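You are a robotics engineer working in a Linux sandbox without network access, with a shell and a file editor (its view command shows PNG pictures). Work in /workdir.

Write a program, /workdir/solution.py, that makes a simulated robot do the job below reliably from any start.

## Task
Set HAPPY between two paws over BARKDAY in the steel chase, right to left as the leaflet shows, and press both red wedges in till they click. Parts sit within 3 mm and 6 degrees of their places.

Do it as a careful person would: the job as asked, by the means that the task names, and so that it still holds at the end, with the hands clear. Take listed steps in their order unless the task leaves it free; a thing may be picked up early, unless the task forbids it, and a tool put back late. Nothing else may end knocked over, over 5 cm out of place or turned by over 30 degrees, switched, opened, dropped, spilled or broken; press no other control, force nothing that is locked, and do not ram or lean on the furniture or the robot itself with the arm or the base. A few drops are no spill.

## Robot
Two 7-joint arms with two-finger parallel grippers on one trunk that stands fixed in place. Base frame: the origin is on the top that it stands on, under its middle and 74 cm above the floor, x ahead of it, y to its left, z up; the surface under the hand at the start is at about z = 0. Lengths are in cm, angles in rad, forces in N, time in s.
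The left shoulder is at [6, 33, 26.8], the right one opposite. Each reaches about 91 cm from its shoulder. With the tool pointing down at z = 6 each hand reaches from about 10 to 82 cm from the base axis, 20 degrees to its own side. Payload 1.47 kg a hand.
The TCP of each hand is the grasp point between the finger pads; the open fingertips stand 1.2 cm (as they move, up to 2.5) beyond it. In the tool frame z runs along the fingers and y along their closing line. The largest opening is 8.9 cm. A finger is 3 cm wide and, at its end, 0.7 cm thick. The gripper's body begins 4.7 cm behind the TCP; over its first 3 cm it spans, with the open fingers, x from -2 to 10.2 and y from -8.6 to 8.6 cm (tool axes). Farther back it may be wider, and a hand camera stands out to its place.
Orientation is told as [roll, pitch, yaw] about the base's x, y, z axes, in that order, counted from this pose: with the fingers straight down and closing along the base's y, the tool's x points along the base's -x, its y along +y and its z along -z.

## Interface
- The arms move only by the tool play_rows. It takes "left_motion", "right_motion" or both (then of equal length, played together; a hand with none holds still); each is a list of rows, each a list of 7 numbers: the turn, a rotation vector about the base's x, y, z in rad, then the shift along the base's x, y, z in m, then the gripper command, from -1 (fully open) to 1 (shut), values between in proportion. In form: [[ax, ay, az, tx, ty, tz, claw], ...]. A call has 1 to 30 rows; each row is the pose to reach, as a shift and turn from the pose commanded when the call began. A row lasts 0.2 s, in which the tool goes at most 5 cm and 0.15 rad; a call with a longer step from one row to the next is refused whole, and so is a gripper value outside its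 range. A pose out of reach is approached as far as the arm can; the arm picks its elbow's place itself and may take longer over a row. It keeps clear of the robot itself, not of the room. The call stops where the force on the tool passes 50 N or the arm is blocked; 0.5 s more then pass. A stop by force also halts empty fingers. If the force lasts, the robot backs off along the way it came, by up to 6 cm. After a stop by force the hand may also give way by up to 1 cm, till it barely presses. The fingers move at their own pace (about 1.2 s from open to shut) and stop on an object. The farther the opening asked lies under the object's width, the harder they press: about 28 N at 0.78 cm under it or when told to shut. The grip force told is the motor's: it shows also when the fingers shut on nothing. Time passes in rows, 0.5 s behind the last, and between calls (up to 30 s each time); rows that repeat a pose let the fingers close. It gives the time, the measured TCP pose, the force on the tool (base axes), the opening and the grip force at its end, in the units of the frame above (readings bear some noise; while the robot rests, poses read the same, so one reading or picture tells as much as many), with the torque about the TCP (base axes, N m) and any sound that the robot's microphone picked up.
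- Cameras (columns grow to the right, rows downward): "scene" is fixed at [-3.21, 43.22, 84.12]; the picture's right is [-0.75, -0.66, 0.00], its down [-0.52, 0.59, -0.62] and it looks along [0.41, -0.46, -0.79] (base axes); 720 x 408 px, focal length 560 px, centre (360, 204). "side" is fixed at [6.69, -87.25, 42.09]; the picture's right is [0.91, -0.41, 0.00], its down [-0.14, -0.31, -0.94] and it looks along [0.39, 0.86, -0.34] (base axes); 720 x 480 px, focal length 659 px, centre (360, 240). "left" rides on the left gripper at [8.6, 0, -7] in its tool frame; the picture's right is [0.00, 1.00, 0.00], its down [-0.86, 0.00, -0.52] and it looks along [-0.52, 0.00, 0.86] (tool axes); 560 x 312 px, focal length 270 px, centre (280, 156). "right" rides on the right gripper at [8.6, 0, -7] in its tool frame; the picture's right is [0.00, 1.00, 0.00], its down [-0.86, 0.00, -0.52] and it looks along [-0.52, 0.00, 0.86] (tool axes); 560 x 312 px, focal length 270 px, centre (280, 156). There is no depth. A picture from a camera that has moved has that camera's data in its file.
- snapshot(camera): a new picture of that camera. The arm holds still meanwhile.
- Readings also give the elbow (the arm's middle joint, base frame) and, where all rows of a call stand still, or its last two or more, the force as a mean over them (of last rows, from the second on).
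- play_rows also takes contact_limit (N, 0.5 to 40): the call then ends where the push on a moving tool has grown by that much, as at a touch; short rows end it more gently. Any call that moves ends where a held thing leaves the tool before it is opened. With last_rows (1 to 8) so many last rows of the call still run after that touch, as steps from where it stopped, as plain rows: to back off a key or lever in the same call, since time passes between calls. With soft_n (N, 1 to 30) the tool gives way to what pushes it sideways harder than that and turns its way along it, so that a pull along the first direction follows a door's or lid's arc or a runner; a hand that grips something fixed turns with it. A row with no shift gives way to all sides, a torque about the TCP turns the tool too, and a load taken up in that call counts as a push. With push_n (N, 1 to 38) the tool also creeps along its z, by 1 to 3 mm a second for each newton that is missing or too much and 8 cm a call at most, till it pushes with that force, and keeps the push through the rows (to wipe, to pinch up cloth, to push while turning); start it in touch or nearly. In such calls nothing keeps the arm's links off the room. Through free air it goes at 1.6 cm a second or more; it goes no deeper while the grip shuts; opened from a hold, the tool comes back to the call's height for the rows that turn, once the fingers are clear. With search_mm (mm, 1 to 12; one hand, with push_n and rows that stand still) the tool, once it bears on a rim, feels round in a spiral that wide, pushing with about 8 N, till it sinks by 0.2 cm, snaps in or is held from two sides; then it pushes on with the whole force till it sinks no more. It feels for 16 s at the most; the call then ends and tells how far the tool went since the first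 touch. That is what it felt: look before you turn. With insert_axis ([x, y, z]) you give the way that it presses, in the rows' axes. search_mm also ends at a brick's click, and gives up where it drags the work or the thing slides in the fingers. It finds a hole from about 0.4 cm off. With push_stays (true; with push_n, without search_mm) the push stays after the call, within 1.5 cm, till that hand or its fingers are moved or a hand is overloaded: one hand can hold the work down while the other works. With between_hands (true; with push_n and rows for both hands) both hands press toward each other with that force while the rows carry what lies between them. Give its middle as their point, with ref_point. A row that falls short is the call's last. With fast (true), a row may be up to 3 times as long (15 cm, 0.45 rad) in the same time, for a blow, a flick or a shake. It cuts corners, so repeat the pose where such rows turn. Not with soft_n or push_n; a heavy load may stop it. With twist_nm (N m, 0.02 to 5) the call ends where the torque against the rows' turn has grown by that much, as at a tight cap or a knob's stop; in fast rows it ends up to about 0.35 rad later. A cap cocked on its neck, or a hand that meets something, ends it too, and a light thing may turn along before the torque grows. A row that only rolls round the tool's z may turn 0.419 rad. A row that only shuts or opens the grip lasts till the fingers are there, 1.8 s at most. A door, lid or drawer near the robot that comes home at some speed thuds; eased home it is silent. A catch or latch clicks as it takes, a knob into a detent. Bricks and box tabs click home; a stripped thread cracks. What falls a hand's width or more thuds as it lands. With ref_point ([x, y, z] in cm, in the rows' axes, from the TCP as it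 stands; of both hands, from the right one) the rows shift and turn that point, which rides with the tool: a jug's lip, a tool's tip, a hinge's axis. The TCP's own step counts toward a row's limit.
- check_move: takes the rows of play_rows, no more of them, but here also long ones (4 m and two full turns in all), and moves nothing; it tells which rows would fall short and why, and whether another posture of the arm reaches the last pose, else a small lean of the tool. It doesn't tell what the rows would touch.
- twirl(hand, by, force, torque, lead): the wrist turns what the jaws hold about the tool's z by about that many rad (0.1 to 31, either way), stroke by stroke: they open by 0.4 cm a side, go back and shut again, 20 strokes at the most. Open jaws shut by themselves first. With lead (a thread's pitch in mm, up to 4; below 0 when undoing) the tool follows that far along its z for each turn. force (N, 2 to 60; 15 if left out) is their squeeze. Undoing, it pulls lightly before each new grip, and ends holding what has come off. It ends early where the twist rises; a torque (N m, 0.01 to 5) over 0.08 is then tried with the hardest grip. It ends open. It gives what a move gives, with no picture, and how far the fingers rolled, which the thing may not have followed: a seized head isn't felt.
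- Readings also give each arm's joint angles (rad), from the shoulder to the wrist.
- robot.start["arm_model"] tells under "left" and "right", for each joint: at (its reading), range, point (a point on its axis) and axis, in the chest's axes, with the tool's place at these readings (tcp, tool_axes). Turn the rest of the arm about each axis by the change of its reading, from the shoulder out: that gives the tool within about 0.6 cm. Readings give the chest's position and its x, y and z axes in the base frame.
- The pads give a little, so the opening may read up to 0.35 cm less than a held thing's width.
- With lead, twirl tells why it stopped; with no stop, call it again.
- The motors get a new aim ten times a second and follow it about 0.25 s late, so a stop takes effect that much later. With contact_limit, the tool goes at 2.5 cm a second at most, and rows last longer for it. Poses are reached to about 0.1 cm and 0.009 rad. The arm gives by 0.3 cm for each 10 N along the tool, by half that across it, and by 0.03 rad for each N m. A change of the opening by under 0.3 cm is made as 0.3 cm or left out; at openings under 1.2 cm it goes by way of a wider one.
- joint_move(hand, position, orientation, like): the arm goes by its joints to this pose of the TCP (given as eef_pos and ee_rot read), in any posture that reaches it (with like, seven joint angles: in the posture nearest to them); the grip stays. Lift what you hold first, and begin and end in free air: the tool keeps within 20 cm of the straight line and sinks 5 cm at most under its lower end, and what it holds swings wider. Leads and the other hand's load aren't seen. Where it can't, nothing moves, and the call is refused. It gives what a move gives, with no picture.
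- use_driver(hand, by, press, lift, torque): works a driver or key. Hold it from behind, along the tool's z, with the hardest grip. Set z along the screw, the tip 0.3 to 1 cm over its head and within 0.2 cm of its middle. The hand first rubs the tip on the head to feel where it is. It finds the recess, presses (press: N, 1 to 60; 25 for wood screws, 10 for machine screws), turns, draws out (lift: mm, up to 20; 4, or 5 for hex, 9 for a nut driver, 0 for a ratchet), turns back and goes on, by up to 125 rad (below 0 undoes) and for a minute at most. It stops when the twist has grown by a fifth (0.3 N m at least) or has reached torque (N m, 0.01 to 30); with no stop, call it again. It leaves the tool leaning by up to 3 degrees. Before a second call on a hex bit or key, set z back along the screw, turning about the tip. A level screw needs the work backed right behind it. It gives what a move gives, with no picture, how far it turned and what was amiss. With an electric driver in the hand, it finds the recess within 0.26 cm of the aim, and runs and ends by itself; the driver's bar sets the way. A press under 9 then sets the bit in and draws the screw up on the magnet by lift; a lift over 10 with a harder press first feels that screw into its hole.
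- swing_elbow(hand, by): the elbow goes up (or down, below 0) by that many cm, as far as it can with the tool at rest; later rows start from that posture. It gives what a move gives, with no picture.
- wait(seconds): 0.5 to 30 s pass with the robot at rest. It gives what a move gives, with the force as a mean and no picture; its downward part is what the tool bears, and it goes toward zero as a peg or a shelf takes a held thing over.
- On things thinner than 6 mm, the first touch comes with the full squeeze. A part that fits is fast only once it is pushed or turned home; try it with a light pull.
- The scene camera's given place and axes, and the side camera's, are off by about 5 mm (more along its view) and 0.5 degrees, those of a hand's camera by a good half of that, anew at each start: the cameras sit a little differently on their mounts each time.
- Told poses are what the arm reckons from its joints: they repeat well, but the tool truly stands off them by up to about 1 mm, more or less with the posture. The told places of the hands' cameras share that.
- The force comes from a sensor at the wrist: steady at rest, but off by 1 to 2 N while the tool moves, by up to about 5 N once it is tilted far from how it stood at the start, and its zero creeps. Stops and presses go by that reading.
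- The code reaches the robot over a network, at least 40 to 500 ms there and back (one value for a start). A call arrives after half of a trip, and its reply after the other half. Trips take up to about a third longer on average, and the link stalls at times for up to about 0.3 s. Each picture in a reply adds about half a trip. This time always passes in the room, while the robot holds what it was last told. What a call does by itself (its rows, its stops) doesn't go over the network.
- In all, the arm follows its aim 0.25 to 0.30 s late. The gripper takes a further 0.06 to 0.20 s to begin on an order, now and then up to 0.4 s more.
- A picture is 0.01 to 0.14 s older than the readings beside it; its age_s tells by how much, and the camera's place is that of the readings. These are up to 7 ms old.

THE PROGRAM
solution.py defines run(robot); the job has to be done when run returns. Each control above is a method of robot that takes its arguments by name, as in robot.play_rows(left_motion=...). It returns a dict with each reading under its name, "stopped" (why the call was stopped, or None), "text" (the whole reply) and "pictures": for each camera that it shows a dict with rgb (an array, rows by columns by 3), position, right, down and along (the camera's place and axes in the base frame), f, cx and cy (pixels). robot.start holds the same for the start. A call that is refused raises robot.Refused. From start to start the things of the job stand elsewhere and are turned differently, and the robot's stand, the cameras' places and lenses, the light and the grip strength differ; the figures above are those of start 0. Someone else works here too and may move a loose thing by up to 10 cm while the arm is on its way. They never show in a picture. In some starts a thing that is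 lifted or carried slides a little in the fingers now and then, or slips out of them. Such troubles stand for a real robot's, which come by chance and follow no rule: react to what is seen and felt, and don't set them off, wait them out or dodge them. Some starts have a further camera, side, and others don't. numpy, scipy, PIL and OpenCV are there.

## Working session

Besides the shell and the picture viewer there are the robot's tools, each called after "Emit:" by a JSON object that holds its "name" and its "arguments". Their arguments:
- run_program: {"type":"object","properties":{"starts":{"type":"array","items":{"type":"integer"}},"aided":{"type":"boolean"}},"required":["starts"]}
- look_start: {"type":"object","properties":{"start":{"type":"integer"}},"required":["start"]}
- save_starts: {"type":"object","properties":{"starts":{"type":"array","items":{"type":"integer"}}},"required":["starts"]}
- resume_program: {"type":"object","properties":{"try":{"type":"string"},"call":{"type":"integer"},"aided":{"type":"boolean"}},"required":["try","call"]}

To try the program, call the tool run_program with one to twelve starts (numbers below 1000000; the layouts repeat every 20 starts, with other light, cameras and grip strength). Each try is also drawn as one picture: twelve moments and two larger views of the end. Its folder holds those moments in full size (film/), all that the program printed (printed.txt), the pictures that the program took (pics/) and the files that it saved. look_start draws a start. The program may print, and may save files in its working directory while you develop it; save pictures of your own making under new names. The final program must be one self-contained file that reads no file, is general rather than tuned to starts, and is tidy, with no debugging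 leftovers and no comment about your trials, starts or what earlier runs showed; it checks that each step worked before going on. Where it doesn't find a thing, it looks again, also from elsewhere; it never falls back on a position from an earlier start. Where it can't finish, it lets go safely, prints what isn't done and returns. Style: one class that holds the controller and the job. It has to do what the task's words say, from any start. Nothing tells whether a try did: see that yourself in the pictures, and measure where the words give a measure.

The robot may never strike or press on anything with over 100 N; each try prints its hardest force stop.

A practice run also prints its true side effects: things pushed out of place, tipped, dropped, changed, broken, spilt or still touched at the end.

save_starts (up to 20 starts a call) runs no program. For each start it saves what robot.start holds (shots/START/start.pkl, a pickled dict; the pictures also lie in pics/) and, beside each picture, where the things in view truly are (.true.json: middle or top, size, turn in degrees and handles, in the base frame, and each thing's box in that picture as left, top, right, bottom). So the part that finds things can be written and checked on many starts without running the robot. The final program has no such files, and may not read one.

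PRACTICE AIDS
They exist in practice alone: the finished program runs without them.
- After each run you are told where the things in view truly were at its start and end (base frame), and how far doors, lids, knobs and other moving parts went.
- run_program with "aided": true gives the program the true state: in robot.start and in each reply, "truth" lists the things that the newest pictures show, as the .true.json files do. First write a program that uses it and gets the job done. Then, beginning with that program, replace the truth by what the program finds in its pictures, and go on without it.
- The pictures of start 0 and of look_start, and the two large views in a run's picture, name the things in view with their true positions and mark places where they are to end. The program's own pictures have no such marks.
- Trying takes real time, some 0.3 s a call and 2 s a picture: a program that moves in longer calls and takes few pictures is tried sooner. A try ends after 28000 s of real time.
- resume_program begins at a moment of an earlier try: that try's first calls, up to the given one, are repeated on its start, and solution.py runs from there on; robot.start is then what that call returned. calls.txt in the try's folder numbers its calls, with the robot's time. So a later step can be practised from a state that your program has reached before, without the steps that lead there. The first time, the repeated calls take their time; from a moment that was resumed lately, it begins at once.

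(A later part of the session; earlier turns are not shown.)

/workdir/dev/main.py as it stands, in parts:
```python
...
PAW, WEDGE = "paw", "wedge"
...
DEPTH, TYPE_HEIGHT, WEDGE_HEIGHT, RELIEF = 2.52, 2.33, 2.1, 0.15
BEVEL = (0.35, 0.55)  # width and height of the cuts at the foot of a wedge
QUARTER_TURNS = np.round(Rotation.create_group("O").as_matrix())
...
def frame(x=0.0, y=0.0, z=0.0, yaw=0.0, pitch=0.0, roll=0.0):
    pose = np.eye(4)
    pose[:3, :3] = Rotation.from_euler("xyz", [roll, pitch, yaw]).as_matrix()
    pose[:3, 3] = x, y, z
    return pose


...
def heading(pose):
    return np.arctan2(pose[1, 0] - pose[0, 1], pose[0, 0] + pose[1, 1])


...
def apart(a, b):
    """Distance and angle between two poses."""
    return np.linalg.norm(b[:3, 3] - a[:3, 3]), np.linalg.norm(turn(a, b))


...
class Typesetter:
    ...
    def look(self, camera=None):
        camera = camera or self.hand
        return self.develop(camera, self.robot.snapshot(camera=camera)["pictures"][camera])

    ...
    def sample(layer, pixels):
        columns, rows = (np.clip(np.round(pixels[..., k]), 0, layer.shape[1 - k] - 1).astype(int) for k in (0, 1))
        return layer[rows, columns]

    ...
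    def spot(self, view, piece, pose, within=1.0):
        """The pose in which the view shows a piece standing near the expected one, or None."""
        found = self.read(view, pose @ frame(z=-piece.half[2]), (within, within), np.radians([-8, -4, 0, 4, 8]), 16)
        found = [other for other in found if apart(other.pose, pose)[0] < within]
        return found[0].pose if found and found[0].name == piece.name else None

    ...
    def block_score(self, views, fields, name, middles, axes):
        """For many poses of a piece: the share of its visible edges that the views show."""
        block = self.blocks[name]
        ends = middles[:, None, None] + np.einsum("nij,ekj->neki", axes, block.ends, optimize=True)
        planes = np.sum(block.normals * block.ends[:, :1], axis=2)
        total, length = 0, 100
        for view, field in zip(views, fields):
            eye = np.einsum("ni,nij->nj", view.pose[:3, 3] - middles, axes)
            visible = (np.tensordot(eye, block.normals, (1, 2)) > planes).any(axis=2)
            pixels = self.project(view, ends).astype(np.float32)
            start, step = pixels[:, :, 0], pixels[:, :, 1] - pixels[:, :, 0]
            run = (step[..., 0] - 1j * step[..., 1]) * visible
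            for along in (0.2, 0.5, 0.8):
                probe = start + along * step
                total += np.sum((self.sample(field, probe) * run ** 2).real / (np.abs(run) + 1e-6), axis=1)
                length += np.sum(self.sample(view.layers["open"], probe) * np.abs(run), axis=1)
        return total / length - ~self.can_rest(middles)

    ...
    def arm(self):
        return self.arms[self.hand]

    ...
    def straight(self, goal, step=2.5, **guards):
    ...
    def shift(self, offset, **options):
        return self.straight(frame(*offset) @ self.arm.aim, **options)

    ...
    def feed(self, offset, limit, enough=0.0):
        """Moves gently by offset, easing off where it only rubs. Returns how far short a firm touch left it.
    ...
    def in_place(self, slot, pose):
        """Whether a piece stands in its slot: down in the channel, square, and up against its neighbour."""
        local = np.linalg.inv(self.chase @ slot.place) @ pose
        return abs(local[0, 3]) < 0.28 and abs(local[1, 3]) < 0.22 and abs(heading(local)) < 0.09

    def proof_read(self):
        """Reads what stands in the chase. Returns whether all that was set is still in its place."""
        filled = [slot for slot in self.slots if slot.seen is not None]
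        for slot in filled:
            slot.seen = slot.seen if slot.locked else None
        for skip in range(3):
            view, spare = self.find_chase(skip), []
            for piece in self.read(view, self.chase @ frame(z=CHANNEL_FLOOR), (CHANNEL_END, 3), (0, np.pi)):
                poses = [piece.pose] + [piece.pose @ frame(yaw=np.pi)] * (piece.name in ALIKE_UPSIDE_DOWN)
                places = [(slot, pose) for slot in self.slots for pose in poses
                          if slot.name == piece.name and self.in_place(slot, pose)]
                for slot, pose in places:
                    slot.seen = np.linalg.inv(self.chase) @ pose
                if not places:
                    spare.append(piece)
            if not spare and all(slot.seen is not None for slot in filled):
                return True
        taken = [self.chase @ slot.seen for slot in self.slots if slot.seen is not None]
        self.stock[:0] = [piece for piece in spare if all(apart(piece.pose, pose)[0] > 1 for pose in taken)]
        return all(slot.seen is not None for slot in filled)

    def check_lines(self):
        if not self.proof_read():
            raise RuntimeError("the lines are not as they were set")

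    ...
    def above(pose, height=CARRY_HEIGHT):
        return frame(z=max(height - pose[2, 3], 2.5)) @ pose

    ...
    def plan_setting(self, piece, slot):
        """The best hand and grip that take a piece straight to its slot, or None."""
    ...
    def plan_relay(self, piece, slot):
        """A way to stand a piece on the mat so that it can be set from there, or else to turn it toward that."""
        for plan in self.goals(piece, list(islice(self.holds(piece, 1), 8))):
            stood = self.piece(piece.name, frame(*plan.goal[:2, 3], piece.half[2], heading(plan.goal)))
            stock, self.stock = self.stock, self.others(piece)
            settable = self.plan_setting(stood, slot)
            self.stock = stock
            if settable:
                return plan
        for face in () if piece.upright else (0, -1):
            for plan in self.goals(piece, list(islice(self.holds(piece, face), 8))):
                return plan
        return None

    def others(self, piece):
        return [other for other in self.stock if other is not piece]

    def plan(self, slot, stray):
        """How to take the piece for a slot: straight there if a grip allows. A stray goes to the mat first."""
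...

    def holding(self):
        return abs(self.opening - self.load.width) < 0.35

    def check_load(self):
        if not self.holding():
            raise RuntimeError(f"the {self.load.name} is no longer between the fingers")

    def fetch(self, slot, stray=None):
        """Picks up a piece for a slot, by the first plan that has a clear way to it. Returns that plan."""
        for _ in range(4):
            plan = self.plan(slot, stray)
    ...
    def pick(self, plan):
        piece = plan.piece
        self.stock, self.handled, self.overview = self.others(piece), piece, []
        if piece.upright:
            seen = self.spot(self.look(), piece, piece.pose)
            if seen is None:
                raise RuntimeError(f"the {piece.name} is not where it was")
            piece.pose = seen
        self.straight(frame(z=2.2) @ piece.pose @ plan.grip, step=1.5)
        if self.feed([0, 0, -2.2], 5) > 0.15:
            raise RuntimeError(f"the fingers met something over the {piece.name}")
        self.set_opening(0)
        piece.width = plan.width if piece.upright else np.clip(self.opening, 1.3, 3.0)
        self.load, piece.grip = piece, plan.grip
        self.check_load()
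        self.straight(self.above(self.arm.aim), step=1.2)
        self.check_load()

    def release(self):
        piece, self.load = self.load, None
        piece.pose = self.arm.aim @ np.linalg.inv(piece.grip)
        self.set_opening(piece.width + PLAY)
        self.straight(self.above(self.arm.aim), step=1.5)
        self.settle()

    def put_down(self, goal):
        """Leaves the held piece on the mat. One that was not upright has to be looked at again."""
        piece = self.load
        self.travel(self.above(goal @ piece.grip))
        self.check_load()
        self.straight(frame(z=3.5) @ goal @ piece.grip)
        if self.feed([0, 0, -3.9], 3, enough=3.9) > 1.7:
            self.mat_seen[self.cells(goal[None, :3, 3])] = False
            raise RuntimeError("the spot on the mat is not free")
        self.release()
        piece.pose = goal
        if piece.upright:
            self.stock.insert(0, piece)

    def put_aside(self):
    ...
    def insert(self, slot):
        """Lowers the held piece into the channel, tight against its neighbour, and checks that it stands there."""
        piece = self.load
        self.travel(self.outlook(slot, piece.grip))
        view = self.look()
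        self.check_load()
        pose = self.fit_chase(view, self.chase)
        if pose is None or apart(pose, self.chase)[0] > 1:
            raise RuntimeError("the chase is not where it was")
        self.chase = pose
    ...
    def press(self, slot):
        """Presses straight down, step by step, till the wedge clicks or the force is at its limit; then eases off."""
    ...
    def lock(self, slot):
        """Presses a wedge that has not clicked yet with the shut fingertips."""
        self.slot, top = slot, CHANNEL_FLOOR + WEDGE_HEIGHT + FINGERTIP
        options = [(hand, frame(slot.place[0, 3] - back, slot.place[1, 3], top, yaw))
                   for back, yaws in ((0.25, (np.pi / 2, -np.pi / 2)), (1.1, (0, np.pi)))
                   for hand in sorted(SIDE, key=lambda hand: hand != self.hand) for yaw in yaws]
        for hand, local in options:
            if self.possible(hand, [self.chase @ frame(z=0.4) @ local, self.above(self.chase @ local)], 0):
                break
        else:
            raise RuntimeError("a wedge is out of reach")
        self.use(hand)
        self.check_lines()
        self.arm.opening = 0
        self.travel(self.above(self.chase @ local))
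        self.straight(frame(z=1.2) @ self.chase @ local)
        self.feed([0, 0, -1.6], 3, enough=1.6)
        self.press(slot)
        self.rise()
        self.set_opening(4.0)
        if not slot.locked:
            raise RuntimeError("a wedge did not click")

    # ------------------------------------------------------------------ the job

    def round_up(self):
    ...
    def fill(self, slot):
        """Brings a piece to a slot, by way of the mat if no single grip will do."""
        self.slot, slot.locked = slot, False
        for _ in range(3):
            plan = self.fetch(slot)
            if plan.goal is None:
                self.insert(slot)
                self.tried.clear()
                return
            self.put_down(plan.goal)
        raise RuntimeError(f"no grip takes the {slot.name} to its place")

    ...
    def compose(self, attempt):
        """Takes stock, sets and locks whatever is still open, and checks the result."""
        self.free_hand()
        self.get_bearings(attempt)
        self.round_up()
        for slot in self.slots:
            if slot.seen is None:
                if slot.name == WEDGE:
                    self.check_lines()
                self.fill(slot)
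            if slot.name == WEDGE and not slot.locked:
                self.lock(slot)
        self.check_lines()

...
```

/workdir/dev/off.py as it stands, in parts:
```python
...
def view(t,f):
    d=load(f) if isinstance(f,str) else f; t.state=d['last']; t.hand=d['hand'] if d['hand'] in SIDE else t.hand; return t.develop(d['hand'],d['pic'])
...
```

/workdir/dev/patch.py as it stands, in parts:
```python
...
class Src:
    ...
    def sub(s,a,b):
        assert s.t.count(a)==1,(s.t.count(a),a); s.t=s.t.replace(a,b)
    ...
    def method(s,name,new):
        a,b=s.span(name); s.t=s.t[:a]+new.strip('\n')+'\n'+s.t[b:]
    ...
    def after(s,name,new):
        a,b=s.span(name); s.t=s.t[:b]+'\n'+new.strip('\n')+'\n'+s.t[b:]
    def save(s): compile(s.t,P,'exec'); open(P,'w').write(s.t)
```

```bash
cd /workdir; cat dev/dbg.py dev/drop.py dev/off.py dev/plans.py dev/patch.py dev/sum.sh
```

```text
import pickle, sys, traceback, time
np.set_printoptions(precision=2, suppress=True, linewidth=200)
_log = open("log.txt", "w")
def _say(*a):
    print(*a, file=_log, flush=True)
def _xyy(p): return np.r_[p[:3, 3], np.degrees(heading(p))]
class _Spy:
    def __init__(s, robot):
        s.r, s.start, s.Refused, s.n, s.k, s.t, s.prev = robot, robot.start, robot.Refused, 0, 0, None, {}
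    def __getattr__(s, name):
        def call(**kw):
            o = getattr(s.r, name)(**kw); s.k += 1; t = s.t; h = t.hand
            who = [f.name for f in traceback.extract_stack()[:-1] if f.name in vars(Typesetter) and f.name not in ("play", "work", "look", "succeeds", "follow", "shift", "straight")]
            who = ">".join(who[-3:])
            if name == "snapshot":
                s.n += 1; c = kw["camera"]
                keep = {k: getattr(t, k) for k in ("mounts", "chase", "cases", "stock", "slots", "load", "mat_seen", "terrain", "handled")}
                pickle.dump({"pic": dict(o["pictures"][c]), "truth": o.get("truth"), "hand": c, "who": who, "self": keep,
                             "last": {k: v for k, v in t.state.items() if k not in ("pictures", "arm_model", "truth")}}, open(f"{s.n:03d}.pkl", "wb"))
                _say(f"#{s.k} PIC {s.n:03d} {c} {who}")
            elif name == "check_move":
                if "short" in o["text"]: _say(f"#{s.k} CHECK {who}", len(list(kw.values())[0]), o["text"][-230:])
            else:
                extra = [l[:150] for l in o["text"].split("\n") if not l.startswith(("left_", "right_", "chest", "time")) and "joints allow" not in l and "row's line" not in l]
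                _say(f"#{s.k} {o['time']} {h[0]} {who}", np.array(o[h + "_eef_pos"]), np.array(o[h + "_ee_rot"]), "F", o[h + "_ft_force"], "op", o[h + "_opening"],
                     "j3", round(o[h + "_joint angles"][2], 1), "TOUCH" if "row's line" in o["text"] else "", *extra)
            return o
        return call
def _wrap(name):
    f = getattr(Typesetter, name)
    def g(self, *a, **k):
        if name == "pick":
            q = a[0]; lean = lambda p: np.round(self.polar(q.hand, p @ q.grip)[[0, 3, 4, 5]], 2)
            _say("== PLAN", q.piece.name, q.kind, "from", _xyy(q.piece.pose), "up", q.piece.pose[2, :3], lean(q.piece.pose), "goal", *([None] if q.goal is None else [_xyy(q.goal), "up", q.goal[2, :3], lean(q.goal)]))
        out = f(self, *a, **k)
        if name == "recognise": _say("== SEEK", a[1], "at", a[2], len(a[0]), "views ->", out and (out.name, round(float(out.score), 2), _xyy(out.pose), "up", out.pose[2, :3], out.upright))
        if name == "spot": _say("   spot", None if out is None else _xyy(np.linalg.inv(a[2]) @ out))
        if name == "read": _say("   read", " ".join(f"{p.name}:{p.score:.2f}/{p.fit:.2f}" for p in out))
        if name == "proof_read": _say("   proof", out, [None if x.seen is None else (round(float(x.seen[0, 3] - x.place[0, 3]), 2), round(float(x.seen[1, 3] - x.place[1, 3]), 2)) for x in self.slots])
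        if name == "fit_chase": _say("   chase", None if out is None else _xyy(np.linalg.inv(a[1]) @ out))
        if name == "feed": _say("   feed left", round(out, 2))
        if name == "survey": _say("   survey", _xyy(self.chase), [_xyy(c) for c in self.cases])
        if name == "solve_mount": _say("   mount", out, self.mounts.get(self.hand, np.eye(4))[:3, 3])
        return out
    setattr(Typesetter, name, g)
for _n in ("pick", "recognise", "spot", "fit_chase", "feed", "read", "proof_read", "survey", "solve_mount"):
    _wrap(_n)
_print = print
def print(*a, **k):
    _print(*a, **k)
    if "file" not in k: _print("!!", *a, file=_log, flush=True)
def run(robot):
    spy = _Spy(robot); t = Typesetter(spy); spy.t = t
    try:
        t.work()
    except Exception:
        _say(traceback.format_exc()); print("ENDED:", traceback.format_exc().split("\n")[-2][:200], "| open", len(t.open_slots()))
        for c in (t.hand, "scene", "side"):
            try: t.look(c)
            except Exception: pass

ATTEMPTS = 22
_travel = Typesetter.travel
def _dropping(self, goal):
    if not hasattr(self, "rng"):
        self.rng = np.random.default_rng(int(self.robot.start["left_eef_pos"][0] * 100))
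        self.drops = {int(self.rng.integers(1, 6)), int(self.rng.integers(6, 10)), int(self.rng.integers(10, 14)), int(self.rng.integers(14, 16))}
    k = [s is self.slot for s in self.slots].index(True) if self.slot else None
    if sys._getframe(1).f_code.co_name == "insert" and k in self.drops:
        self.drops.remove(k)
        way = self.way_to(goal)
        n = int(self.rng.integers(min(5, len(way) - 1), len(way)))
        if n > 5: self.play(way[:n - 5])
        rows = self.motion(way[max(n - 5, 0):n + 1])
        for r in list(rows.values())[0][-3:]: r[6] = 0.0
        self.state = self.robot.play_rows(**rows)
        self.arm.aim = self.measured() if self.state["stopped"] else way[n]
        self.set_opening(4.4); self.set_opening(0)
        raise RuntimeError(f"TEST DROP of {self.load.name} at {np.round(self.arm.aim[:2, 3])}")
    _travel(self, goal)
Typesetter.travel = _dropping
"""offline helpers: fake robot + views from saved pkl"""
import sys,pickle,glob,time; sys.path.insert(0,'/workdir/dev')
import numpy as np, main
from main import *
from truth import things
from PIL import Image
np.set_printoptions(precision=2,suppress=True,linewidth=190)
def load(f): return pickle.load(open(f,'rb'))
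def setter(i): return Typesetter(Record(start=load(f'/workdir/shots/{i%20}/start.pkl')))
def view(t,f):
    d=load(f) if isinstance(f,str) else f; t.state=d['last']; t.hand=d['hand'] if d['hand'] in SIDE else t.hand; return t.develop(d['hand'],d['pic'])
def xyy(p): return np.r_[p[:3,3],np.degrees(heading(p))]
def chase_truth(i):
    ch=[x for x in things(i%20) if 'chase' in x['name']][0]; return frame(*ch['centre'][:2],0,np.radians(ch['yaw']))
def overlay(t,v,rgb,items,s=1):
    im=cv2.resize(np.clip(rgb*1.3,0,255).astype(np.uint8),None,fx=s,fy=s,interpolation=cv2.INTER_CUBIC)
    for pose,ols in items:
        for o in ols:
            for u in t.project(v,apply(pose,o.points)):
                if np.abs(u).max()<2000: cv2.circle(im,tuple(np.round((u+.5)*s-.5).astype(int).tolist()),0,(255,255,0),-1)
    return im
def sheet(ims,cols,out='/workdir/tmp/a.png'):
    h=max(i.shape[0] for i in ims); w=max(i.shape[1] for i in ims); M=np.zeros((h*((len(ims)+cols-1)//cols),w*cols,3),np.uint8)
    for k,i in enumerate(ims): M[k//cols*h:k//cols*h+i.shape[0],k%cols*w:k%cols*w+i.shape[1]]=i
    Image.fromarray(M).save(out)
import copy
def restore(t,d):
    for k,v in d['self'].items(): setattr(t,k,copy.deepcopy(v))
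    t.state=d['last']; t.hand=d['hand'] if d['hand'] in SIDE else t.hand
    for h in SIDE: t.arms[h].aim=t.measured(h); t.arms[h].opening=t.state[h+'_opening']
def at(run,n):
    d=load(f'/workdir/runs/{run}/{n:03d}.pkl'); t=setter(int(run.split('start')[1])); restore(t,d); return t,view(t,d),d
"""offline planning of all 16 slots in each layout, from true places and the start pictures' table map"""
from off import *
def world(i, jitter=0):
    t=setter(i); th=things(i%20); t.chase=chase_truth(i)
    st=load(f'/workdir/shots/{i%20}/start.pkl')
    P=[]
    for x in th:
        n=x['name']
        if 'chase' in n: continue
        name=WEDGE if 'wedge' in n else PAW if 'paw' in n else n.split()[1].upper()
        P.append(t.piece(name,frame(*x['centre'][:2],POCKET_FLOOR+t.half_size(name)[2],np.radians(x['yaw']))))
    vs=[]
    for c in ('scene','side'):
        if c in st['pictures']:
            t.open_part=lambda v,c,shape: np.ones(shape,np.float32)
            vs.append(t.develop(c,st['pictures'][c]))
    t.cases=[]
    for side in (1,-1):
        g=[p for p in P if (p.pose[1,3]-t.chase[1,3])*side>0]
        R=frame(yaw=heading(g[0].pose)); L=apply(np.linalg.inv(R),[p.pose[:3,3] for p in g]); c=R@frame(*(L.min(0)+L.max(0))[:2]/2); t.cases.append(c)
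        for x,y in product((-8.4,-4.2,0,4.2,8.4),(-3,3)):
            q=c@frame(x,y,3.56)
            if all(apart(q,p.pose)[0]>2 for p in P): P.append(t.piece('W',q))
    for x in P:
        if x.name=='W' and sum(p.name==WEDGE for p in P)<2 and x.pose[1,3]<t.chase[1,3]: pass
    t.stock=P
    rows,cols=np.indices(t.mat_seen.shape); X=cols+MAP_CENTRE[0]-MAP_HALF[0]+.5; Y=rows-MAP_HALF[1]+.5
    t.mat_seen=(X>-5)&(np.abs(Y)<70)&~((X>t.chase[0,3]+12)&(np.abs(Y-t.chase[1,3])<22))&(Y>t.chase[1,3]-45)
    t.map_table([])
    for h in SIDE: t.arms[h].aim=t.rest_pose(h)
    return t
if __name__=='__main__':
  for i in [int(a) for a in sys.argv[1:]]:
    t=world(i); out=[]; t0=time.time()
    for k,slot in enumerate(t.slots):
        opts=''.join(str(int(t.can_set(h,None,slot,t.setting_grip(slot,f)))) for h in SIDE for f in (0,np.pi))
        if not any(p.name==slot.name for p in t.stock): out.append(f'{slot.name}[{opts}]?'); slot.seen=slot.place; continue
        try:
            q=t.plan(slot,None); t.stock=t.others(q.piece); slot.seen=slot.place
            out.append(f"{slot.name}[{opts}]"+('' if q.goal is None else '*'))
        except RuntimeError as e:
            out.append(f'{slot.name}[{opts}]FAIL'); slot.seen=slot.place
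    print(i,' '.join(out),'%.0fs'%(time.time()-t0),flush=True)
import re
P='/workdir/dev/main.py'
class Src:
    def __init__(s): s.t=open(P).read()
    def sub(s,a,b):
        assert s.t.count(a)==1,(s.t.count(a),a); s.t=s.t.replace(a,b)
    def span(s,name):
        m=re.search(r'(    @\w+\n)?    def %s\(.*?(?=\n    def |\n    @|\n    # ---|\n\ndef run)'%name,s.t,re.S); assert m,name; return m.span()
    def method(s,name,new):
        a,b=s.span(name); s.t=s.t[:a]+new.strip('\n')+'\n'+s.t[b:]
    def drop(s,name):
        a,b=s.span(name); s.t=s.t[:a]+s.t[b+1:]
    def after(s,name,new):
        a,b=s.span(name); s.t=s.t[:b]+'\n'+new.strip('\n')+'\n'+s.t[b:]
    def save(s): compile(s.t,P,'exec'); open(P,'w').write(s.t)
#!/bin/bash
# usage: sum.sh run
for d in /workdir/runs/$1_start*; do echo "== $(basename $d): plans $(grep -c '== PLAN' $d/log.txt) relays $(grep '== PLAN' $d/log.txt | grep -vc 'goal None') searches $(grep -c 'first touch' $d/log.txt) snaps $(grep -c 'heard.*snap' $d/log.txt)"; grep -n '^!!\|heard' $d/log.txt | grep -v 'heard.*snap' | cut -c1-200 | head -${2:-6}; done
```

```bash
cd /workdir; diff dev/main_v3b.py dev/main.py; cat tmp/w1.py tmp/w3.py; cat dev/drops.py | head -40; cat tmp/loc.py
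```

```text
8a9
> from contextlib import suppress
70a72
> PRESS_LIMIT = 42.0  # N
743c745
<             elif stopped or distance > 1.8 or angle > 0.1:
---
>             elif stopped or distance > 1.8 + np.linalg.norm(self.force) / 10 or angle > 0.1:
815,818c817
<     def travel(self, goal, way=None):
<         way = way or self.way_to(goal)
<         if way is None:
<             raise RuntimeError("there is no clear way for the hand")
---
>     def follow(self, way):
821a821,826
>     def travel(self, goal):
>         way = self.way_to(goal)
>         if way is None:
>             raise RuntimeError("there is no clear way for the hand")
>         self.follow(way)
> 
847c852
<         """Brings the working arm to its rest pose with the elbow straight up."""
---
>         """Brings the working arm to its rest pose with the elbow straight up, where the robot allows it."""
849,852c854,858
<         self.state = self.robot.joint_move(
<             hand=self.hand, position=goal[:3, 3].tolist(), orientation=[0.0, 0.0, float(heading(goal))],
<             like=self.joints(self.hand, goal).tolist())
<         self.arm.aim = goal
---
>         with suppress(self.robot.Refused):
>             self.state = self.robot.joint_move(
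>                 hand=self.hand, position=goal[:3, 3].tolist(), orientation=[0.0, 0.0, float(heading(goal))],
>                 like=self.joints(self.hand, goal).tolist())
>             self.arm.aim = goal
894c900
<                 self.travel(pose, way)
---
>                 self.follow(way)
933c939
<                         self.travel(pose, way)
---
>                         self.follow(way)
1091a1098,1101
>     def check_lines(self):
>         if not self.proof_read():
>             raise RuntimeError("the lines are not as they were set")
> 
1207,1208c1217,1219
<     def plan(self, slot):
<         for piece in self.stock:
---
>     def plan(self, slot, stray):
>         """How to take the piece for a slot: straight there if a grip allows. A stray goes to the mat first."""
>         for piece in [stray] if stray else self.stock:
1210c1221
<                 plan = self.plan_setting(piece, slot) or self.plan_relay(piece, slot)
---
>                 plan = (not stray and self.plan_setting(piece, slot)) or self.plan_relay(piece, slot)
1213c1224
<         raise RuntimeError(f"no {slot.name} is within reach")
---
>         raise RuntimeError(f"no {slot.name} lies where the fingers can take it")
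1223a1235,1248
>     def fetch(self, slot, stray=None):
>         """Picks up a piece for a slot, by the first plan that has a clear way to it. Returns that plan."""
>         for _ in range(4):
>             plan = self.plan(slot, stray)
>             self.tried[plan.kind] += 1
>             self.use(plan.hand)
>             self.arm.opening = plan.width + PLAY
>             way = self.way_to(self.above(plan.piece.pose @ plan.grip))
>             if way:
>                 self.follow(way)
>                 self.pick(plan)
>                 return plan
>         raise RuntimeError(f"there is no clear way to the {slot.name}")
> 
1226,1229d1250
<         self.tried[plan.kind] += 1
<         self.use(plan.hand)
<         self.arm.opening = plan.width + PLAY
<         self.travel(self.above(piece.pose @ plan.grip))
1299c1320,1323
<         if slot.name != WEDGE:
---
>         self.check_load()
>         if slot.name == WEDGE:
>             self.press(slot)
>         else:
1302d1325
<         self.check_load()
1317a1341,1350
>     def press(self, slot):
>         """Presses straight down, step by step, till the wedge clicks or the force is at its limit; then eases off."""
>         start, idle = self.arm.aim, self.force
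>         for _ in range(24):
>             push = self.force - idle
>             if push[2] > PRESS_LIMIT or (slot.locked and push[2] > 10):
>                 break
>             self.shift([*np.clip(0.7 * push[:2] / SIDE_STIFFNESS, -0.1, 0.1), -0.15 if push[2] < 25 else -0.1])
>         self.straight(start, step=0.4)
> 
1319c1352
<         """Presses a wedge down with the shut fingertips till it clicks."""
---
>         """Presses a wedge that has not clicked yet with the shut fingertips."""
1330,1331c1363
<         if not self.proof_read():
<             raise RuntimeError("the lines are not as they were set")
---
>         self.check_lines()
1335d1366
<         idle = self.force
1337,1341c1368
<         for _ in range(20):
<             push = self.force - idle
<             if push[2] > 42 or (slot.locked and push[2] > 10):
<                 break
<             self.shift([*np.clip(0.7 * push[:2] / SIDE_STIFFNESS, -0.1, 0.1), -0.15 if push[2] < 25 else -0.1])
---
>         self.press(slot)
1358,1362c1385,1386
<                 plan = self.plan_relay(piece, next(slot for slot in self.open_slots() if slot.name == piece.name))
<                 if plan is None:
<                     raise RuntimeError(f"the {piece.name} lies where the fingers cannot take it")
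<                 self.pick(plan)
<                 self.put_down(plan.goal)
---
>                 slot = next(slot for slot in self.open_slots() if slot.name == piece.name)
>                 self.put_down(self.fetch(slot, piece).goal)
1369,1370c1393
<             plan = self.plan(slot)
<             self.pick(plan)
---
>             plan = self.fetch(slot)
1400,1401c1423,1426
<     def compose(self):
<         """Sets and locks whatever is still open. Returns whether the chase then reads right."""
---
>     def compose(self, attempt):
>         """Takes stock, sets and locks whatever is still open, and checks the result."""
>         self.free_hand()
>         self.get_bearings(attempt)
1404a1430,1431
>                 if slot.name == WEDGE:
>                     self.check_lines()
1408c1435
<         return self.proof_read()
---
>         self.check_lines()
1410,1419c1437,1442
<     def work(self):
<         self.wake()
<         for attempt in range(ATTEMPTS):
<             try:
<                 self.free_hand()
<                 self.get_bearings(attempt)
<                 if self.compose():
<                     break
<             except (RuntimeError, self.robot.Refused) as trouble:
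<                 print(f"Taking stock again: {trouble}")
---
>     def withdraw(self):
>         """Lowers anything that is still held till it stands on something, lets go and parks the arm."""
>         if self.load and self.holding():
>             drop = self.arm.aim[2, 3]
>             self.feed([0, 0, -drop], 3, enough=drop)
>             self.release()
1420a1444,1457
> 
>     def succeeds(self, step, *arguments):
>         try:
>             step(*arguments)
>         except (RuntimeError, ValueError, self.robot.Refused) as trouble:
>             print(f"Setback: {trouble}")
>             return False
>         return True
> 
>     def work(self):
>         self.succeeds(self.wake)
>         if not any(self.succeeds(self.compose, attempt) for attempt in range(ATTEMPTS)):
>             self.succeeds(self.free_hand)
>         self.succeeds(self.withdraw)
from off import *
import re
def seeks(run):
    L=open(f'/workdir/runs/{run}/log.txt').read().split('\n'); pics=[]
    for l in L:
        m=re.search(r'PIC (\d+) .*views_round',l)
        if m: pics.append(int(m[1]))
        if l.startswith('== SEEK'):
            m=re.match(r'== SEEK (\w+) at \[(.*?)\] (\d+) views',l); yield m[1],np.array(m[2].split(),float),pics[-int(m[3]):],l; pics=[]
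def views_of(run,pics):
    vs=[]
    for n in pics:
        t,v,d=at(run,n); vs.append(v)
    return t,vs,d
if __name__=='__main__':
  for run in ['020_start5','020_start0','020_start3','020_start13','019_start22','019_start23']:
    for name,p,pics,l in seeks(run):
        if name!='wedge' or 'None' in l: continue
        t,vs,d=views_of(run,pics)
        q=t.recognise(vs,name,p)
        if q is None: print(run,pics,'None'); continue
        out=[]
        for k,f in enumerate((frame(),frame(roll=np.pi),frame(roll=np.pi/2),frame(roll=-np.pi/2))):
            P=(q.pose@f)[None]
            out.append(t.fit_block(vs,name,P[:,:3,3],P[:,:3,:3],((1.0,1,0.04),(0.7,1,0.02)))[0])
        print(run,pics[0],xyy(q.pose),q.pose[2,:3],q.upright,np.array(out))
from w1 import *
import sys
for run in sys.argv[1:]:
    for name,p,pics,l in seeks(run):
        if 'None' in l or 'True' in l: continue
        m=re.search(r"-> \('(\w+)', ([\d.]+), array\(\[(.*?)\]\), 'up', array\(\[(.*?)\]",l)
        pos=np.array(m[3].split(','),float); up=np.array(m[4].split(','),float)
        T=[x for n in pics for x in load(f'runs/{run}/{n:03d}.pkl')['truth'] or [] if np.linalg.norm(np.subtract(x['centre'],pos[:3]))<1.5 and 'chase' not in x['name']]
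        print(run[4:],pics[0],m[1],m[2],pos,up,'tilt',np.degrees(np.arccos(np.clip(up[2],-1,1))).round(),'| true',T and (T[0]['name'][:9],T[0]['centre'],T[0]['yaw'],T[0]['tilt']))
from off import *
import re
def drops():
    out=[]
    for f in sorted(glob.glob('/workdir/runs/*/log.txt')):
        run=f.split('/')[-2]
        for m in re.finditer(r'^DROP (\w+) \[(.*?)\] (\d+)\n.*?^END (\d+)',open(f).read(),re.S|re.M):
            out.append(Record(run=run,name=m[1],point=np.array(m[2].split(),float),pics=list(range(int(m[3]),int(m[4])+1))))
    return out
def views(D):
    t,_,d=at(D.run,D.pics[0]); vs=[]
    for n in D.pics:
        d=load(f'/workdir/runs/{D.run}/{n:03d}.pkl'); v=view(t,d); v.rgb=d['pic']['rgb']; v.truth=d['truth']; vs.append(v)
    return t,vs
def crop(t,v,point,size=220,s=1.2):
    u=np.round(t.project(v,np.array(point))).astype(int)
    im=np.pad(v.rgb,((400,400),(400,400),(0,0)))[400+u[1]-size//2:400+u[1]+size//2,400+u[0]-size//2:400+u[0]+size//2][::-1,::-1]
    return cv2.resize(np.clip(im*1.25,0,255).astype(np.uint8),None,fx=s,fy=s,interpolation=cv2.INTER_CUBIC)
from drops import *
from itertools import combinations
CUBE = Rotation.create_group("O").as_matrix()
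rng = np.random.default_rng(0)
def field(v, eps=0.035, s=0.9):
    tones = np.log(cv2.GaussianBlur(v.rgb.astype(np.float32), (0,0), s) + 25)
    g = (cv2.Sobel(tones, -1, 1, 0) + 1j*cv2.Sobel(tones, -1, 0, 1)) / 8
    q = (g**2).sum(2) / ((np.abs(g)**2).sum(2) + eps**2) * v.layers['open']
    return np.dstack([q.real, q.imag]).astype(np.float32)
def lookup(img, px):
    h, w = img.shape[:2]
    return img[np.clip(np.round(px[...,1]), 0, h-1).astype(int), np.clip(np.round(px[...,0]), 0, w-1).astype(int)]
SIGNS = np.array(list(product((-1,1),repeat=3)))
PAIRS = np.array([(a,b) for a,b in combinations(range(8),2) if (SIGNS[a]!=SIGNS[b]).sum()==1])
def score(t, vs, fields, half, pos, rot):
    total, weight = 0, 1e-6
    corners = pos[:,None] + np.einsum('nij,kj->nki', rot, SIGNS*half)
    mid = (SIGNS[PAIRS[:,0]] + SIGNS[PAIRS[:,1]]) / 2
    for v, f in zip(vs, fields):
        eye = np.einsum('ni,nij->nj', v.pose[:3,3]-pos, rot)
        shown = (eye[:,None]*mid > half).any(2)
        px = t.project(v, corners).astype(np.float32)
        a, d = px[:,PAIRS[:,0]], px[:,PAIRS[:,1]]-px[:,PAIRS[:,0]]
        q = sum(lookup(f, a + k*d) for k in (0.2,0.5,0.8))/3
        L = np.hypot(d[...,0],d[...,1]) + 1e-6
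        s = -(q[...,0]*(d[...,0]**2-d[...,1]**2) + q[...,1]*2*d[...,0]*d[...,1])/L
        total = total + (s*shown).sum(1); weight = weight + (L*shown*lookup(v.layers['open'], a+d/2)).sum(1)
    return total/weight
def likely(t, vs, pts, layer):
    pieces=[b for b in t.solids() if max(b[1])<2]
    gap = t.gap_to(t.solids(), pts)
    pts = pts[(gap>0.1) & (np.minimum(gap, pts[:,2])<1.8) & (t.gap_to(pieces, pts)>0.7)]
    seen=0; col=0
    for v in vs:
        px=t.project(v,pts); op=v.layers['open'].copy(); op[[0,-1]]=0; op[:,[0,-1]]=0
        s=lookup(op,px); seen=seen+s; col=col+s*(lookup(cv2.GaussianBlur(v.layers[layer],(0,0),6),px)>0.3)
    return pts[(col>=2)&(col>0.7*seen)]
def search(t, vs, name, point, R=6, N=60000):
    half = t.half_size(name) - [0,0,0 if name==WEDGE else RELIEF/2]
    for v in vs:
        v.layers['open'][[0,-1]]=0; v.layers['open'][:,[0,-1]]=0
    pts = likely(t, vs, rng.uniform([point[0]-R,point[1]-R,0.6],[point[0]+R,point[1]+R,6.5],(200000,3)), 'red' if name==WEDGE else 'wood')
    if not len(pts): return None
    pos = pts[rng.integers(len(pts),size=N)]
    rot = Rotation.from_euler('xz', np.c_[rng.uniform(-.8,.8,N)*(rng.random(N)<.6), rng.uniform(0,2*np.pi,N)]).as_matrix() @ CUBE[rng.integers(24,size=N)]
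    F=[field(v) for v in vs]
    for blur,keep,step in ((3.5,400,.25),(2.5,100,.2),(1.5,30,.12),(0.7,10,.06)):
        fs=[cv2.GaussianBlur(f,(0,0),blur) for f in F]
        s=score(t,vs,fs,half,pos,rot); k=np.argsort(-s)[:keep]; pos,rot,s=pos[k],rot[k],s[k]
        for it in range(6):
            M=4000//keep
            p=pos[:,None]+rng.normal(0,step*.7,(keep,M,3)); r=Rotation.from_rotvec(rng.normal(0,step*.5,(keep*M,3))).as_matrix().reshape(keep,M,3,3)@rot[:,None]
            p[:,0],r[:,0]=pos,rot
            s2=score(t,vs,fs,half,p.reshape(-1,3),r.reshape(-1,3,3)).reshape(keep,M); b=s2.argmax(1); i=np.arange(keep)
            pos,rot,s=p[i,b],r[i,b],s2[i,b]
    k=s.argmax(); P=frame(*pos[k]); P[:3,:3]=rot[k]
    return P,s[k],half,len(pts)
def draw(t,v,P,half,size=110,s=1.6):
    c=copy.copy(v); im=crop(t,v,P[:3,3],size,s); u0=np.round(t.project(v,P[:3,3]))
    px=(size-1-(t.project(v,apply(P,SIGNS*half))-u0+size//2)+.5)*s-.5
    for a,b in PAIRS: cv2.line(im,tuple(np.round(px[a]).astype(int).tolist()),tuple(np.round(px[b]).astype(int).tolist()),(0,255,255),1)
    return im
TRUE={0:None,1:(20.6,-21.6,2.3),3:(42,27.8,1),5:(19.9,4.3,4),6:(26.7,-44.8,4.4),4:(25,-20.9,2.3),7:(10.9,-6.9,1.2),9:(29,18.8,1.1),10:(23.8,-10.9,1.2),12:(18.6,-22.6,2),13:(40,-37.6,1.3),14:(17.3,9.7,4.3),15:(37.9,-15.3,1.1),16:(21.9,-13.1,2.9),19:(25,-7.7,1.1)}
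if __name__=='__main__':
    ims=[]
    for k,D in enumerate(drops()):
        t,vs=views(D); t0=time.time()
        pt=np.array(TRUE[k])+[2,-2,0] if TRUE.get(k) else D.point
        o=search(t,vs,D.name,pt)
        if o is None: print(k,D.name,None); continue
        P,s,half,n=o
        print(k,D.name,len(vs),'n',n,'score %.2f'%s,P[:3,3],'tilt %.0f'%np.degrees(np.arccos(np.abs(P[2,:3]).max())),TRUE.get(k),'%.1fs'%(time.time()-t0))
        v=max(vs,key=lambda v:-np.linalg.norm(t.project(v,P[:3,3])-v.centre)); im=draw(t,v,P,half); cv2.putText(im,f'{k}',(3,14),0,0.5,(255,255,0)); ims.append(im)
    sheet(ims,7)
```

```bash
cd /workdir; export PYTHONPATH=dev:tmp:$PYTHONPATH; cp dev/main.py dev/main_v3c.py
grep -h "fetch>pick>set_opening" runs/020_start*/log.txt | grep -o "op [0-9.]*" | sort | uniq -c | sort -k3 -n | tr '\n' ';'
cat > tmp/p1.py <<'EOF'
from patch import Src
s=Src()
s.sub('''        self.check_load()
        if slot.name == WEDGE:
            self.press(slot)
        else:
            self.shift([0, 0, 0.06])
            self.feed(along * (gap + 0.8), 4, enough=0.92)
        self.release()

        seen = self.spot(self.look(), piece, self.chase @ slot.place)
        if seen is None or not self.in_place(slot, seen):
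            raise RuntimeError(f"the {piece.name} is not seen in its place")
        slot.seen = np.linalg.inv(self.chase) @ seen
''','''        if slot.name != WEDGE:
            self.shift([0, 0, 0.06])
            self.feed(along * (gap + 0.8), 4, enough=0.92)
        self.check_load()
        self.release()

    def confirm(self, slot):
        """Checks that the piece just set stands in its slot; a wedge is checked together with both lines."""
        if slot.name == WEDGE:
            slot.seen = slot.place
            return
        seen = self.spot(self.look(), slot, self.chase @ slot.place)
        if seen is None or not self.in_place(slot, seen):
            raise RuntimeError(f"the {slot.name} is not seen in its place")
        slot.seen = np.linalg.inv(self.chase) @ seen
''')
s.sub('''Lowers the held piece into the channel, tight against its neighbour, and checks that it stands there."""''','''Lowers the held piece into the channel, tight against its neighbour, and lets go."""''')
s.sub('''                self.insert(slot)
''','''                self.insert(slot)
                self.confirm(slot)
''')
s.sub('''                if slot.name == WEDGE:
                    self.check_lines()
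                self.fill(slot)
''','''                self.fill(slot)
''')
s.sub('''Presses a wedge that has not clicked yet with the shut fingertips."""''','''Presses a wedge down with the shut fingertips till it clicks. One that does not is taken out again."""''')
s.sub('''        if not slot.locked:
            raise RuntimeError("a wedge did not click")
''','''        if not slot.locked:
            wedge, slot.seen = self.piece(WEDGE, self.chase @ slot.seen, upright=False), None
            self.put_down(self.fetch(slot, wedge).goal)
            raise RuntimeError("a wedge did not click")
''')
s.sub('''                total += np.sum((self.sample(field, probe) * run ** 2).real / (np.abs(run) + 1e-6), axis=1)
                length += np.sum(self.sample(view.layers["open"], probe) * np.abs(run), axis=1)
''','''                shown = run * self.sample(view.layers["open"], probe)
                total += np.sum((self.sample(field, probe) * shown ** 2).real / (np.abs(shown) + 1e-6), axis=1)
                length += np.abs(shown).sum(axis=1)
''')
s.method('holding','''
    def holding(self):
        return self.opening > 1
''')
s.method('check_load','''
    def check_load(self):
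        piece = self.load
        if abs(self.opening - piece.width) > 0.3:
            piece.width, piece.upright = self.opening, False
            raise RuntimeError(f"the {piece.name} has slipped in the fingers")
''')
s.sub('''        piece.width = plan.width if piece.upright else np.clip(self.opening, 1.3, 3.0)
        self.load, piece.grip = piece, plan.grip
        self.check_load()
        self.straight(self.above(self.arm.aim), step=1.2)
''','''        if not self.holding() or abs(self.opening - plan.width) > (0.35 if piece.upright else 1.2):
            raise RuntimeError(f"the fingers did not shut on the {piece.name}")
        self.load, piece.grip, piece.width = piece, plan.grip, self.opening
        if not piece.upright and self.feed([0, 0, 1.5], 6) > 0.5:
            self.release()
            raise RuntimeError(f"the {piece.name} is stuck")
        self.straight(self.above(self.arm.aim), step=1.2)
''')
s.sub('''        piece.pose = goal
        if piece.upright:
            self.stock.insert(0, piece)
''','''        piece.pose = goal
        if piece.upright:
            self.stock.insert(0, self.stood(piece, goal))
''')
s.sub('''            stood = self.piece(piece.name, frame(*plan.goal[:2, 3], piece.half[2], heading(plan.goal)))
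            stock, self.stock = self.stock, self.others(piece)
            settable = self.plan_setting(stood, slot)
''','''            stock, self.stock = self.stock, self.others(piece)
            settable = self.plan_setting(self.stood(piece, plan.goal), slot)
''')
s.after('goals','''
    def stood(self, piece, goal):
        """The piece as it comes to stand on the mat when it is let go at a goal."""
        return self.piece(piece.name, frame(*goal[:2, 3], piece.half[2], heading(goal)))
''')
s.sub('''        self.stock[:0] = [piece for piece in spare if all(apart(piece.pose, pose)[0] > 1 for pose in taken)]
''','''        self.stock[:0] = [piece for piece in spare if piece.name != self.handled.name
                          and all(apart(piece.pose, pose)[0] > 1 for pose in taken)]
''')
s.sub('BEVEL = (0.35, 0.55)','BEVEL = (0.26, 0.7)')
s.save()
EOF
python tmp/p1.py; ls runs | tail -30; python tmp/w3.py 018_start* 2>&1 | tail -1; grep -c "== SEEK" runs/01[89]*/log.txt runs/020*/log.txt
```

```text
      2 op 0.0;      1 op 1.32;      2 op 1.4;      2 op 1.88;      1 op 1.91;      1 op 1.92;      2 op 2.04;      2 op 2.08;      1 op 2.16;      1 op 2.3;      1 op 2.32;     94 op 2.52;     15 op 2.53;     11 op 2.55;     15 op 2.56;014_start25
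014_start26
014_start27
014_start28
014_start32
014_start33
014_start38
014_start39
015_start24
015_start27
015_start32
015_start33
016_start32
017_start32
018_start24
018_start27
018_start32
018_start33
019_start22
019_start23
019_start24
019_start28
019_start32
019_start33
020_start0
020_start12
020_start13
020_start17
020_start3
020_start5
FileNotFoundError: [Errno 2] No such file or directory: '/workdir/runs/018_start*/log.txt'
runs/018_start24/log.txt:0
runs/018_start27/log.txt:0
runs/018_start32/log.txt:0
runs/018_start33/log.txt:0
runs/019_start22/log.txt:4
runs/019_start23/log.txt:4
runs/019_start24/log.txt:0
runs/019_start28/log.txt:0
runs/019_start32/log.txt:0
runs/019_start33/log.txt:0
runs/020_start0/log.txt:7
runs/020_start12/log.txt:31
runs/020_start13/log.txt:10
runs/020_start17/log.txt:89
runs/020_start3/log.txt:11
runs/020_start5/log.txt:4
```

```bash
cd /workdir; export PYTHONPATH=dev:tmp:$PYTHONPATH; python tmp/w3.py 019_start22 019_start23 020_start0 020_start12 020_start13 020_start17 020_start3 020_start5 | cut -c1-190
```

```text
start22 49 A 0.79 [ 36.3  -12.05   2.53 164.72] [-0.02 -0.68  0.73] tilt 43.0 | true ('letter a ', [36.3, -12.0, 2.4], 163.0, 41)
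start22 94 wedge 0.68 [ 41.12 -17.67   1.99  -6.36] [-0.28  0.03  0.96] tilt 16.0 | true ('red locki', [41.1, -17.7, 1.8], 173.0, 17)
start23 96 wedge 0.7 [29.42  4.29  1.82 90.31] [-0.45 -0.04  0.89] tilt 27.0 | true ('red locki', [29.3, 4.1, 1.8], -90.0, 30)
start0 59 paw 0.79 [ 31.08 -16.63   1.15  41.63] [ 1.  0. -0.] tilt 90.0 | true ('paw print', [31.1, -16.5, 1.2], -139.0, 90)
start0 99 A 0.85 [ 46.23 -30.14   1.1  123.15] [-1. -0. -0.] tilt 90.0 | true ('letter a ', [46.2, -30.1, 1.1], -57.0, 90)
start0 133 wedge 0.83 [ 34.77 -18.62   0.7   -9.96] [ 1. -0.  0.] tilt 90.0 | true []
start12 40 P 0.79 [  16.96    8.44    3.97 -114.42] [ 1. -0.  0.] tilt 90.0 | true ('letter p ', [17.0, 8.5, 4.1], -138.0, 90)
start12 45 P 0.85 [  28.05   -0.85    0.95 -113.3 ] [ 1.  0. -0.] tilt 90.0 | true ('letter p ', [28.0, -1.0, 1.0], 66.0, 90)
start12 115 H 2.02 [ 24.75 -20.11   4.62 159.12] [-0.72  0.06 -0.69] tilt 134.0 | true []
start12 129 R 0.77 [ 18.2  -17.43   2.05  -2.43] [-1.  0. -0.] tilt 90.0 | true ('letter r ', [18.1, -17.5, 1.9], 176.0, 180)
start12 134 R 0.86 [ 30.99 -17.84   1.   177.69] [ 1. -0.  0.] tilt 90.0 | true ('letter r ', [31.0, -18.0, 1.0], 177.0, 90)
start12 150 R 0.86 [ 31.03 -17.84   1.    -2.49] [-1. -0.  0.] tilt 90.0 | true ('letter r ', [31.0, -18.0, 1.0], 177.0, 90)
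start12 166 R 0.86 [ 31.02 -17.85   1.    -2.58] [-1. -0. -0.] tilt 90.0 | true ('letter r ', [31.0, -18.0, 1.0], 177.0, 90)
start12 182 R 0.85 [ 31.03 -17.87   1.   177.49] [1. 0. 0.] tilt 90.0 | true ('letter r ', [31.0, -18.0, 1.0], 177.0, 90)
start12 198 R 0.86 [ 31.   -17.86   1.   176.33] [1. 0. 0.] tilt 90.0 | true ('letter r ', [31.0, -18.0, 1.0], 177.0, 90)
start12 225 K 0.73 [ 17.61 -16.71   2.21 -84.47] [ 0.01  0.68 -0.73] tilt 137.0 | true ('letter k ', [17.7, -16.7, 2.3], -86.0, 138)
start12 242 K 0.74 [ 17.59 -16.69   2.27  89.83] [ 0.03 -0.67 -0.74] tilt 138.0 | true ('letter k ', [17.7, -16.7, 2.3], -86.0, 138)
start12 259 K 0.75 [ 17.59 -16.68   2.24 -89.15] [-0.02  0.67 -0.74] tilt 138.0 | true ('letter k ', [17.7, -16.7, 2.3], -86.0, 138)
start12 276 K 0.74 [ 17.6  -16.73   2.25 -84.94] [ 0.    0.67 -0.74] tilt 138.0 | true ('letter k ', [17.7, -16.7, 2.3], -86.0, 138)
start12 293 K 0.66 [ 17.63 -16.77   2.16 -84.75] [-0.   -0.76 -0.65] tilt 131.0 | true ('letter k ', [17.7, -16.7, 2.3], -86.0, 138)
start12 310 K 0.74 [ 17.62 -16.68   2.27 -86.8 ] [-0.01  0.67 -0.75] tilt 139.0 | true ('letter k ', [17.7, -16.7, 2.3], -86.0, 138)
start12 327 K 0.74 [ 17.57 -16.7    2.23 -89.6 ] [-0.02  0.71 -0.71] tilt 135.0 | true ('letter k ', [17.7, -16.7, 2.3], -86.0, 138)
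start12 344 K 0.73 [ 17.57 -16.7    2.25  92.31] [ 0.01 -0.69 -0.72] tilt 136.0 | true ('letter k ', [17.7, -16.7, 2.3], -86.0, 138)
start12 361 K 0.67 [ 17.62 -16.73   2.2  -86.13] [ 0.   -0.75 -0.66] tilt 131.0 | true ('letter k ', [17.7, -16.7, 2.3], -86.0, 138)
start12 378 K 0.73 [ 17.6  -16.7    2.33 -87.88] [-0.02  0.67 -0.74] tilt 138.0 | true ('letter k ', [17.7, -16.7, 2.3], -86.0, 138)
start12 395 K 0.67 [ 17.63 -16.74   2.16  92.61] [-0.02  0.75 -0.66] tilt 131.0 | true ('letter k ', [17.7, -16.7, 2.3], -86.0, 138)
start12 412 K 0.73 [ 17.61 -16.69   2.26 -89.82] [-0.03  0.69 -0.72] tilt 136.0 | true ('letter k ', [17.7, -16.7, 2.3], -86.0, 138)
start12 429 K 0.74 [ 17.55 -16.65   2.24  89.04] [ 0.03 -0.7  -0.71] tilt 135.0 | true ('letter k ', [17.7, -16.7, 2.3], -86.0, 138)
start12 446 K 0.66 [ 17.63 -16.83   2.16  88.51] [-0.05  0.75 -0.66] tilt 131.0 | true ('letter k ', [17.7, -16.7, 2.3], -86.0, 138)
start13 37 P 0.77 [ 28.34 -31.91   1.26 -53.23] [-0.  1. -0.] tilt 90.0 | true ('letter p ', [28.3, -31.8, 1.3], -56.0, 90)
start13 42 P 0.82 [ 35.01  -3.07   1.26 125.74] [-0. -1.  0.] tilt 90.0 | true ('letter p ', [35.0, -3.0, 1.3], -53.0, 90)
start13 102 D 0.71 [ 28.87 -26.15   3.48 -79.63] [-0.01  0.77  0.64] tilt 50.0 | true ('letter d ', [28.8, -26.1, 3.5], -80.0, 45)
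start13 143 wedge 0.78 [  34.48  -44.33    0.7  -118.  ] [-1. -0. -0.] tilt 90.0 | true []
start13 148 wedge 0.8 [ 34.12 -35.01   0.7   60.85] [ 1. -0.  0.] tilt 90.0 | true []
start17 34 P 0.65 [ 34.49 -12.72   2.19 -95.23] [ 0.03  0.95 -0.3 ] tilt 107.0 | true ('letter p ', [34.4, -12.7, 2.1], -99.0, 163)
start17 39 P 0.84 [ 18.89 -13.92   1.17 -92.86] [-0. -0. -1.] tilt 180.0 | true []
start17 44 P 0.81 [ 18.23 -13.83   1.26  82.96] [-0.  1.  0.] tilt 90.0 | true ('letter p ', [18.3, -13.9, 1.3], -98.0, 90)
start17 97 A 0.83 [27.71 -7.26  2.88 80.69] [-1.  0. -0.] tilt 90.0 | true ('letter a ', [27.8, -7.4, 2.9], -100.0, 0)
start17 102 A 0.84 [ 19.06 -14.18   1.1  -63.18] [-1.  0. -0.] tilt 90.0 | true ('letter a ', [19.1, -14.2, 1.1], 115.0, 90)
start17 156 K 0.64 [ 29.12 -15.32   2.16 100.47] [-0.94  0.24 -0.25] tilt 104.0 | true ('letter d ', [29.3, -15.7, 1.9], -99.0, 0)
start17 194 K 0.63 [ 29.2  -15.33   2.1   98.12] [-0.95  0.19 -0.26] tilt 105.0 | true ('letter d ', [29.3, -15.7, 1.9], -99.0, 0)
start17 285 K 0.61 [ 29.13 -15.34   2.03  99.66] [-0.94  0.2  -0.26] tilt 105.0 | true ('letter d ', [29.3, -15.7, 1.9], -99.0, 0)
start17 318 K 0.62 [ 29.09 -15.33   2.1  -78.16] [ 0.94 -0.25 -0.25] tilt 104.0 | true ('letter d ', [29.3, -15.7, 1.9], -99.0, 0)
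start17 346 K 0.61 [ 29.17 -15.36   2.09  74.7 ] [0.96 0.19 0.2 ] tilt 78.0 | true ('letter d ', [29.3, -15.7, 1.9], -99.0, 0)
start17 374 K 0.65 [ 29.2  -15.35   2.06 -80.07] [ 0.95 -0.19 -0.24] tilt 104.0 | true ('letter d ', [29.3, -15.7, 1.9], -99.0, 0)
start17 402 K 0.64 [ 29.13 -15.33   2.04 101.18] [-0.94  0.21 -0.27] tilt 106.0 | true ('letter d ', [29.3, -15.7, 1.9], -99.0, 0)
start17 435 K 0.62 [ 29.13 -15.34   1.98  99.43] [-0.95  0.21 -0.24] tilt 104.0 | true ('letter d ', [29.3, -15.7, 1.9], -99.0, 0)
start17 468 K 0.64 [  29.17  -15.33    2.1  -104.61] [-0.97 -0.19  0.16] tilt 81.0 | true ('letter d ', [29.3, -15.7, 1.9], -99.0, 0)
start17 501 K 0.61 [ 29.09 -15.36   2.1  -77.18] [ 0.93 -0.25 -0.27] tilt 106.0 | true ('letter d ', [29.3, -15.7, 1.9], -99.0, 0)
start17 602 K 0.62 [ 29.2  -15.22   2.06 -81.25] [ 0.97 -0.21 -0.15] tilt 99.0 | true ('letter d ', [29.3, -15.7, 1.9], -99.0, 0)
start17 630 K 0.66 [ 29.19 -15.33   2.05  98.93] [-0.94  0.19 -0.28] tilt 106.0 | true ('letter d ', [29.3, -15.7, 1.9], -99.0, 0)
start17 658 K 0.64 [ 29.15 -15.34   2.25 -95.33] [ 0.26 -0.24  0.94] tilt 20.0 | true ('letter d ', [29.3, -15.7, 1.9], -99.0, 0)
start17 696 K 0.63 [ 29.15 -15.37   2.01 -78.97] [ 0.95 -0.2  -0.23] tilt 103.0 | true ('letter d ', [29.3, -15.7, 1.9], -99.0, 0)
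start17 734 K 0.63 [ 29.17 -15.37   2.04  99.25] [-0.95  0.19 -0.26] tilt 105.0 | true ('letter d ', [29.3, -15.7, 1.9], -99.0, 0)
start17 762 K 0.65 [ 29.09 -15.36   2.07 101.64] [-0.93  0.25 -0.28] tilt 106.0 | true ('letter d ', [29.3, -15.7, 1.9], -99.0, 0)
start3 98 A 0.78 [ 24.71  -0.26   1.89 179.99] [ 1. -0. -0.] tilt 90.0 | true ('letter a ', [24.7, -0.2, 1.8], 179.0, 90)
start3 165 wedge 0.64 [ 26.81  -9.7    3.48 139.17] [-0.51 -0.52 -0.68] tilt 133.0 | true []
start3 170 wedge 0.79 [34.84 14.11  1.26 65.88] [ 0. -1.  0.] tilt 90.0 | true []
```

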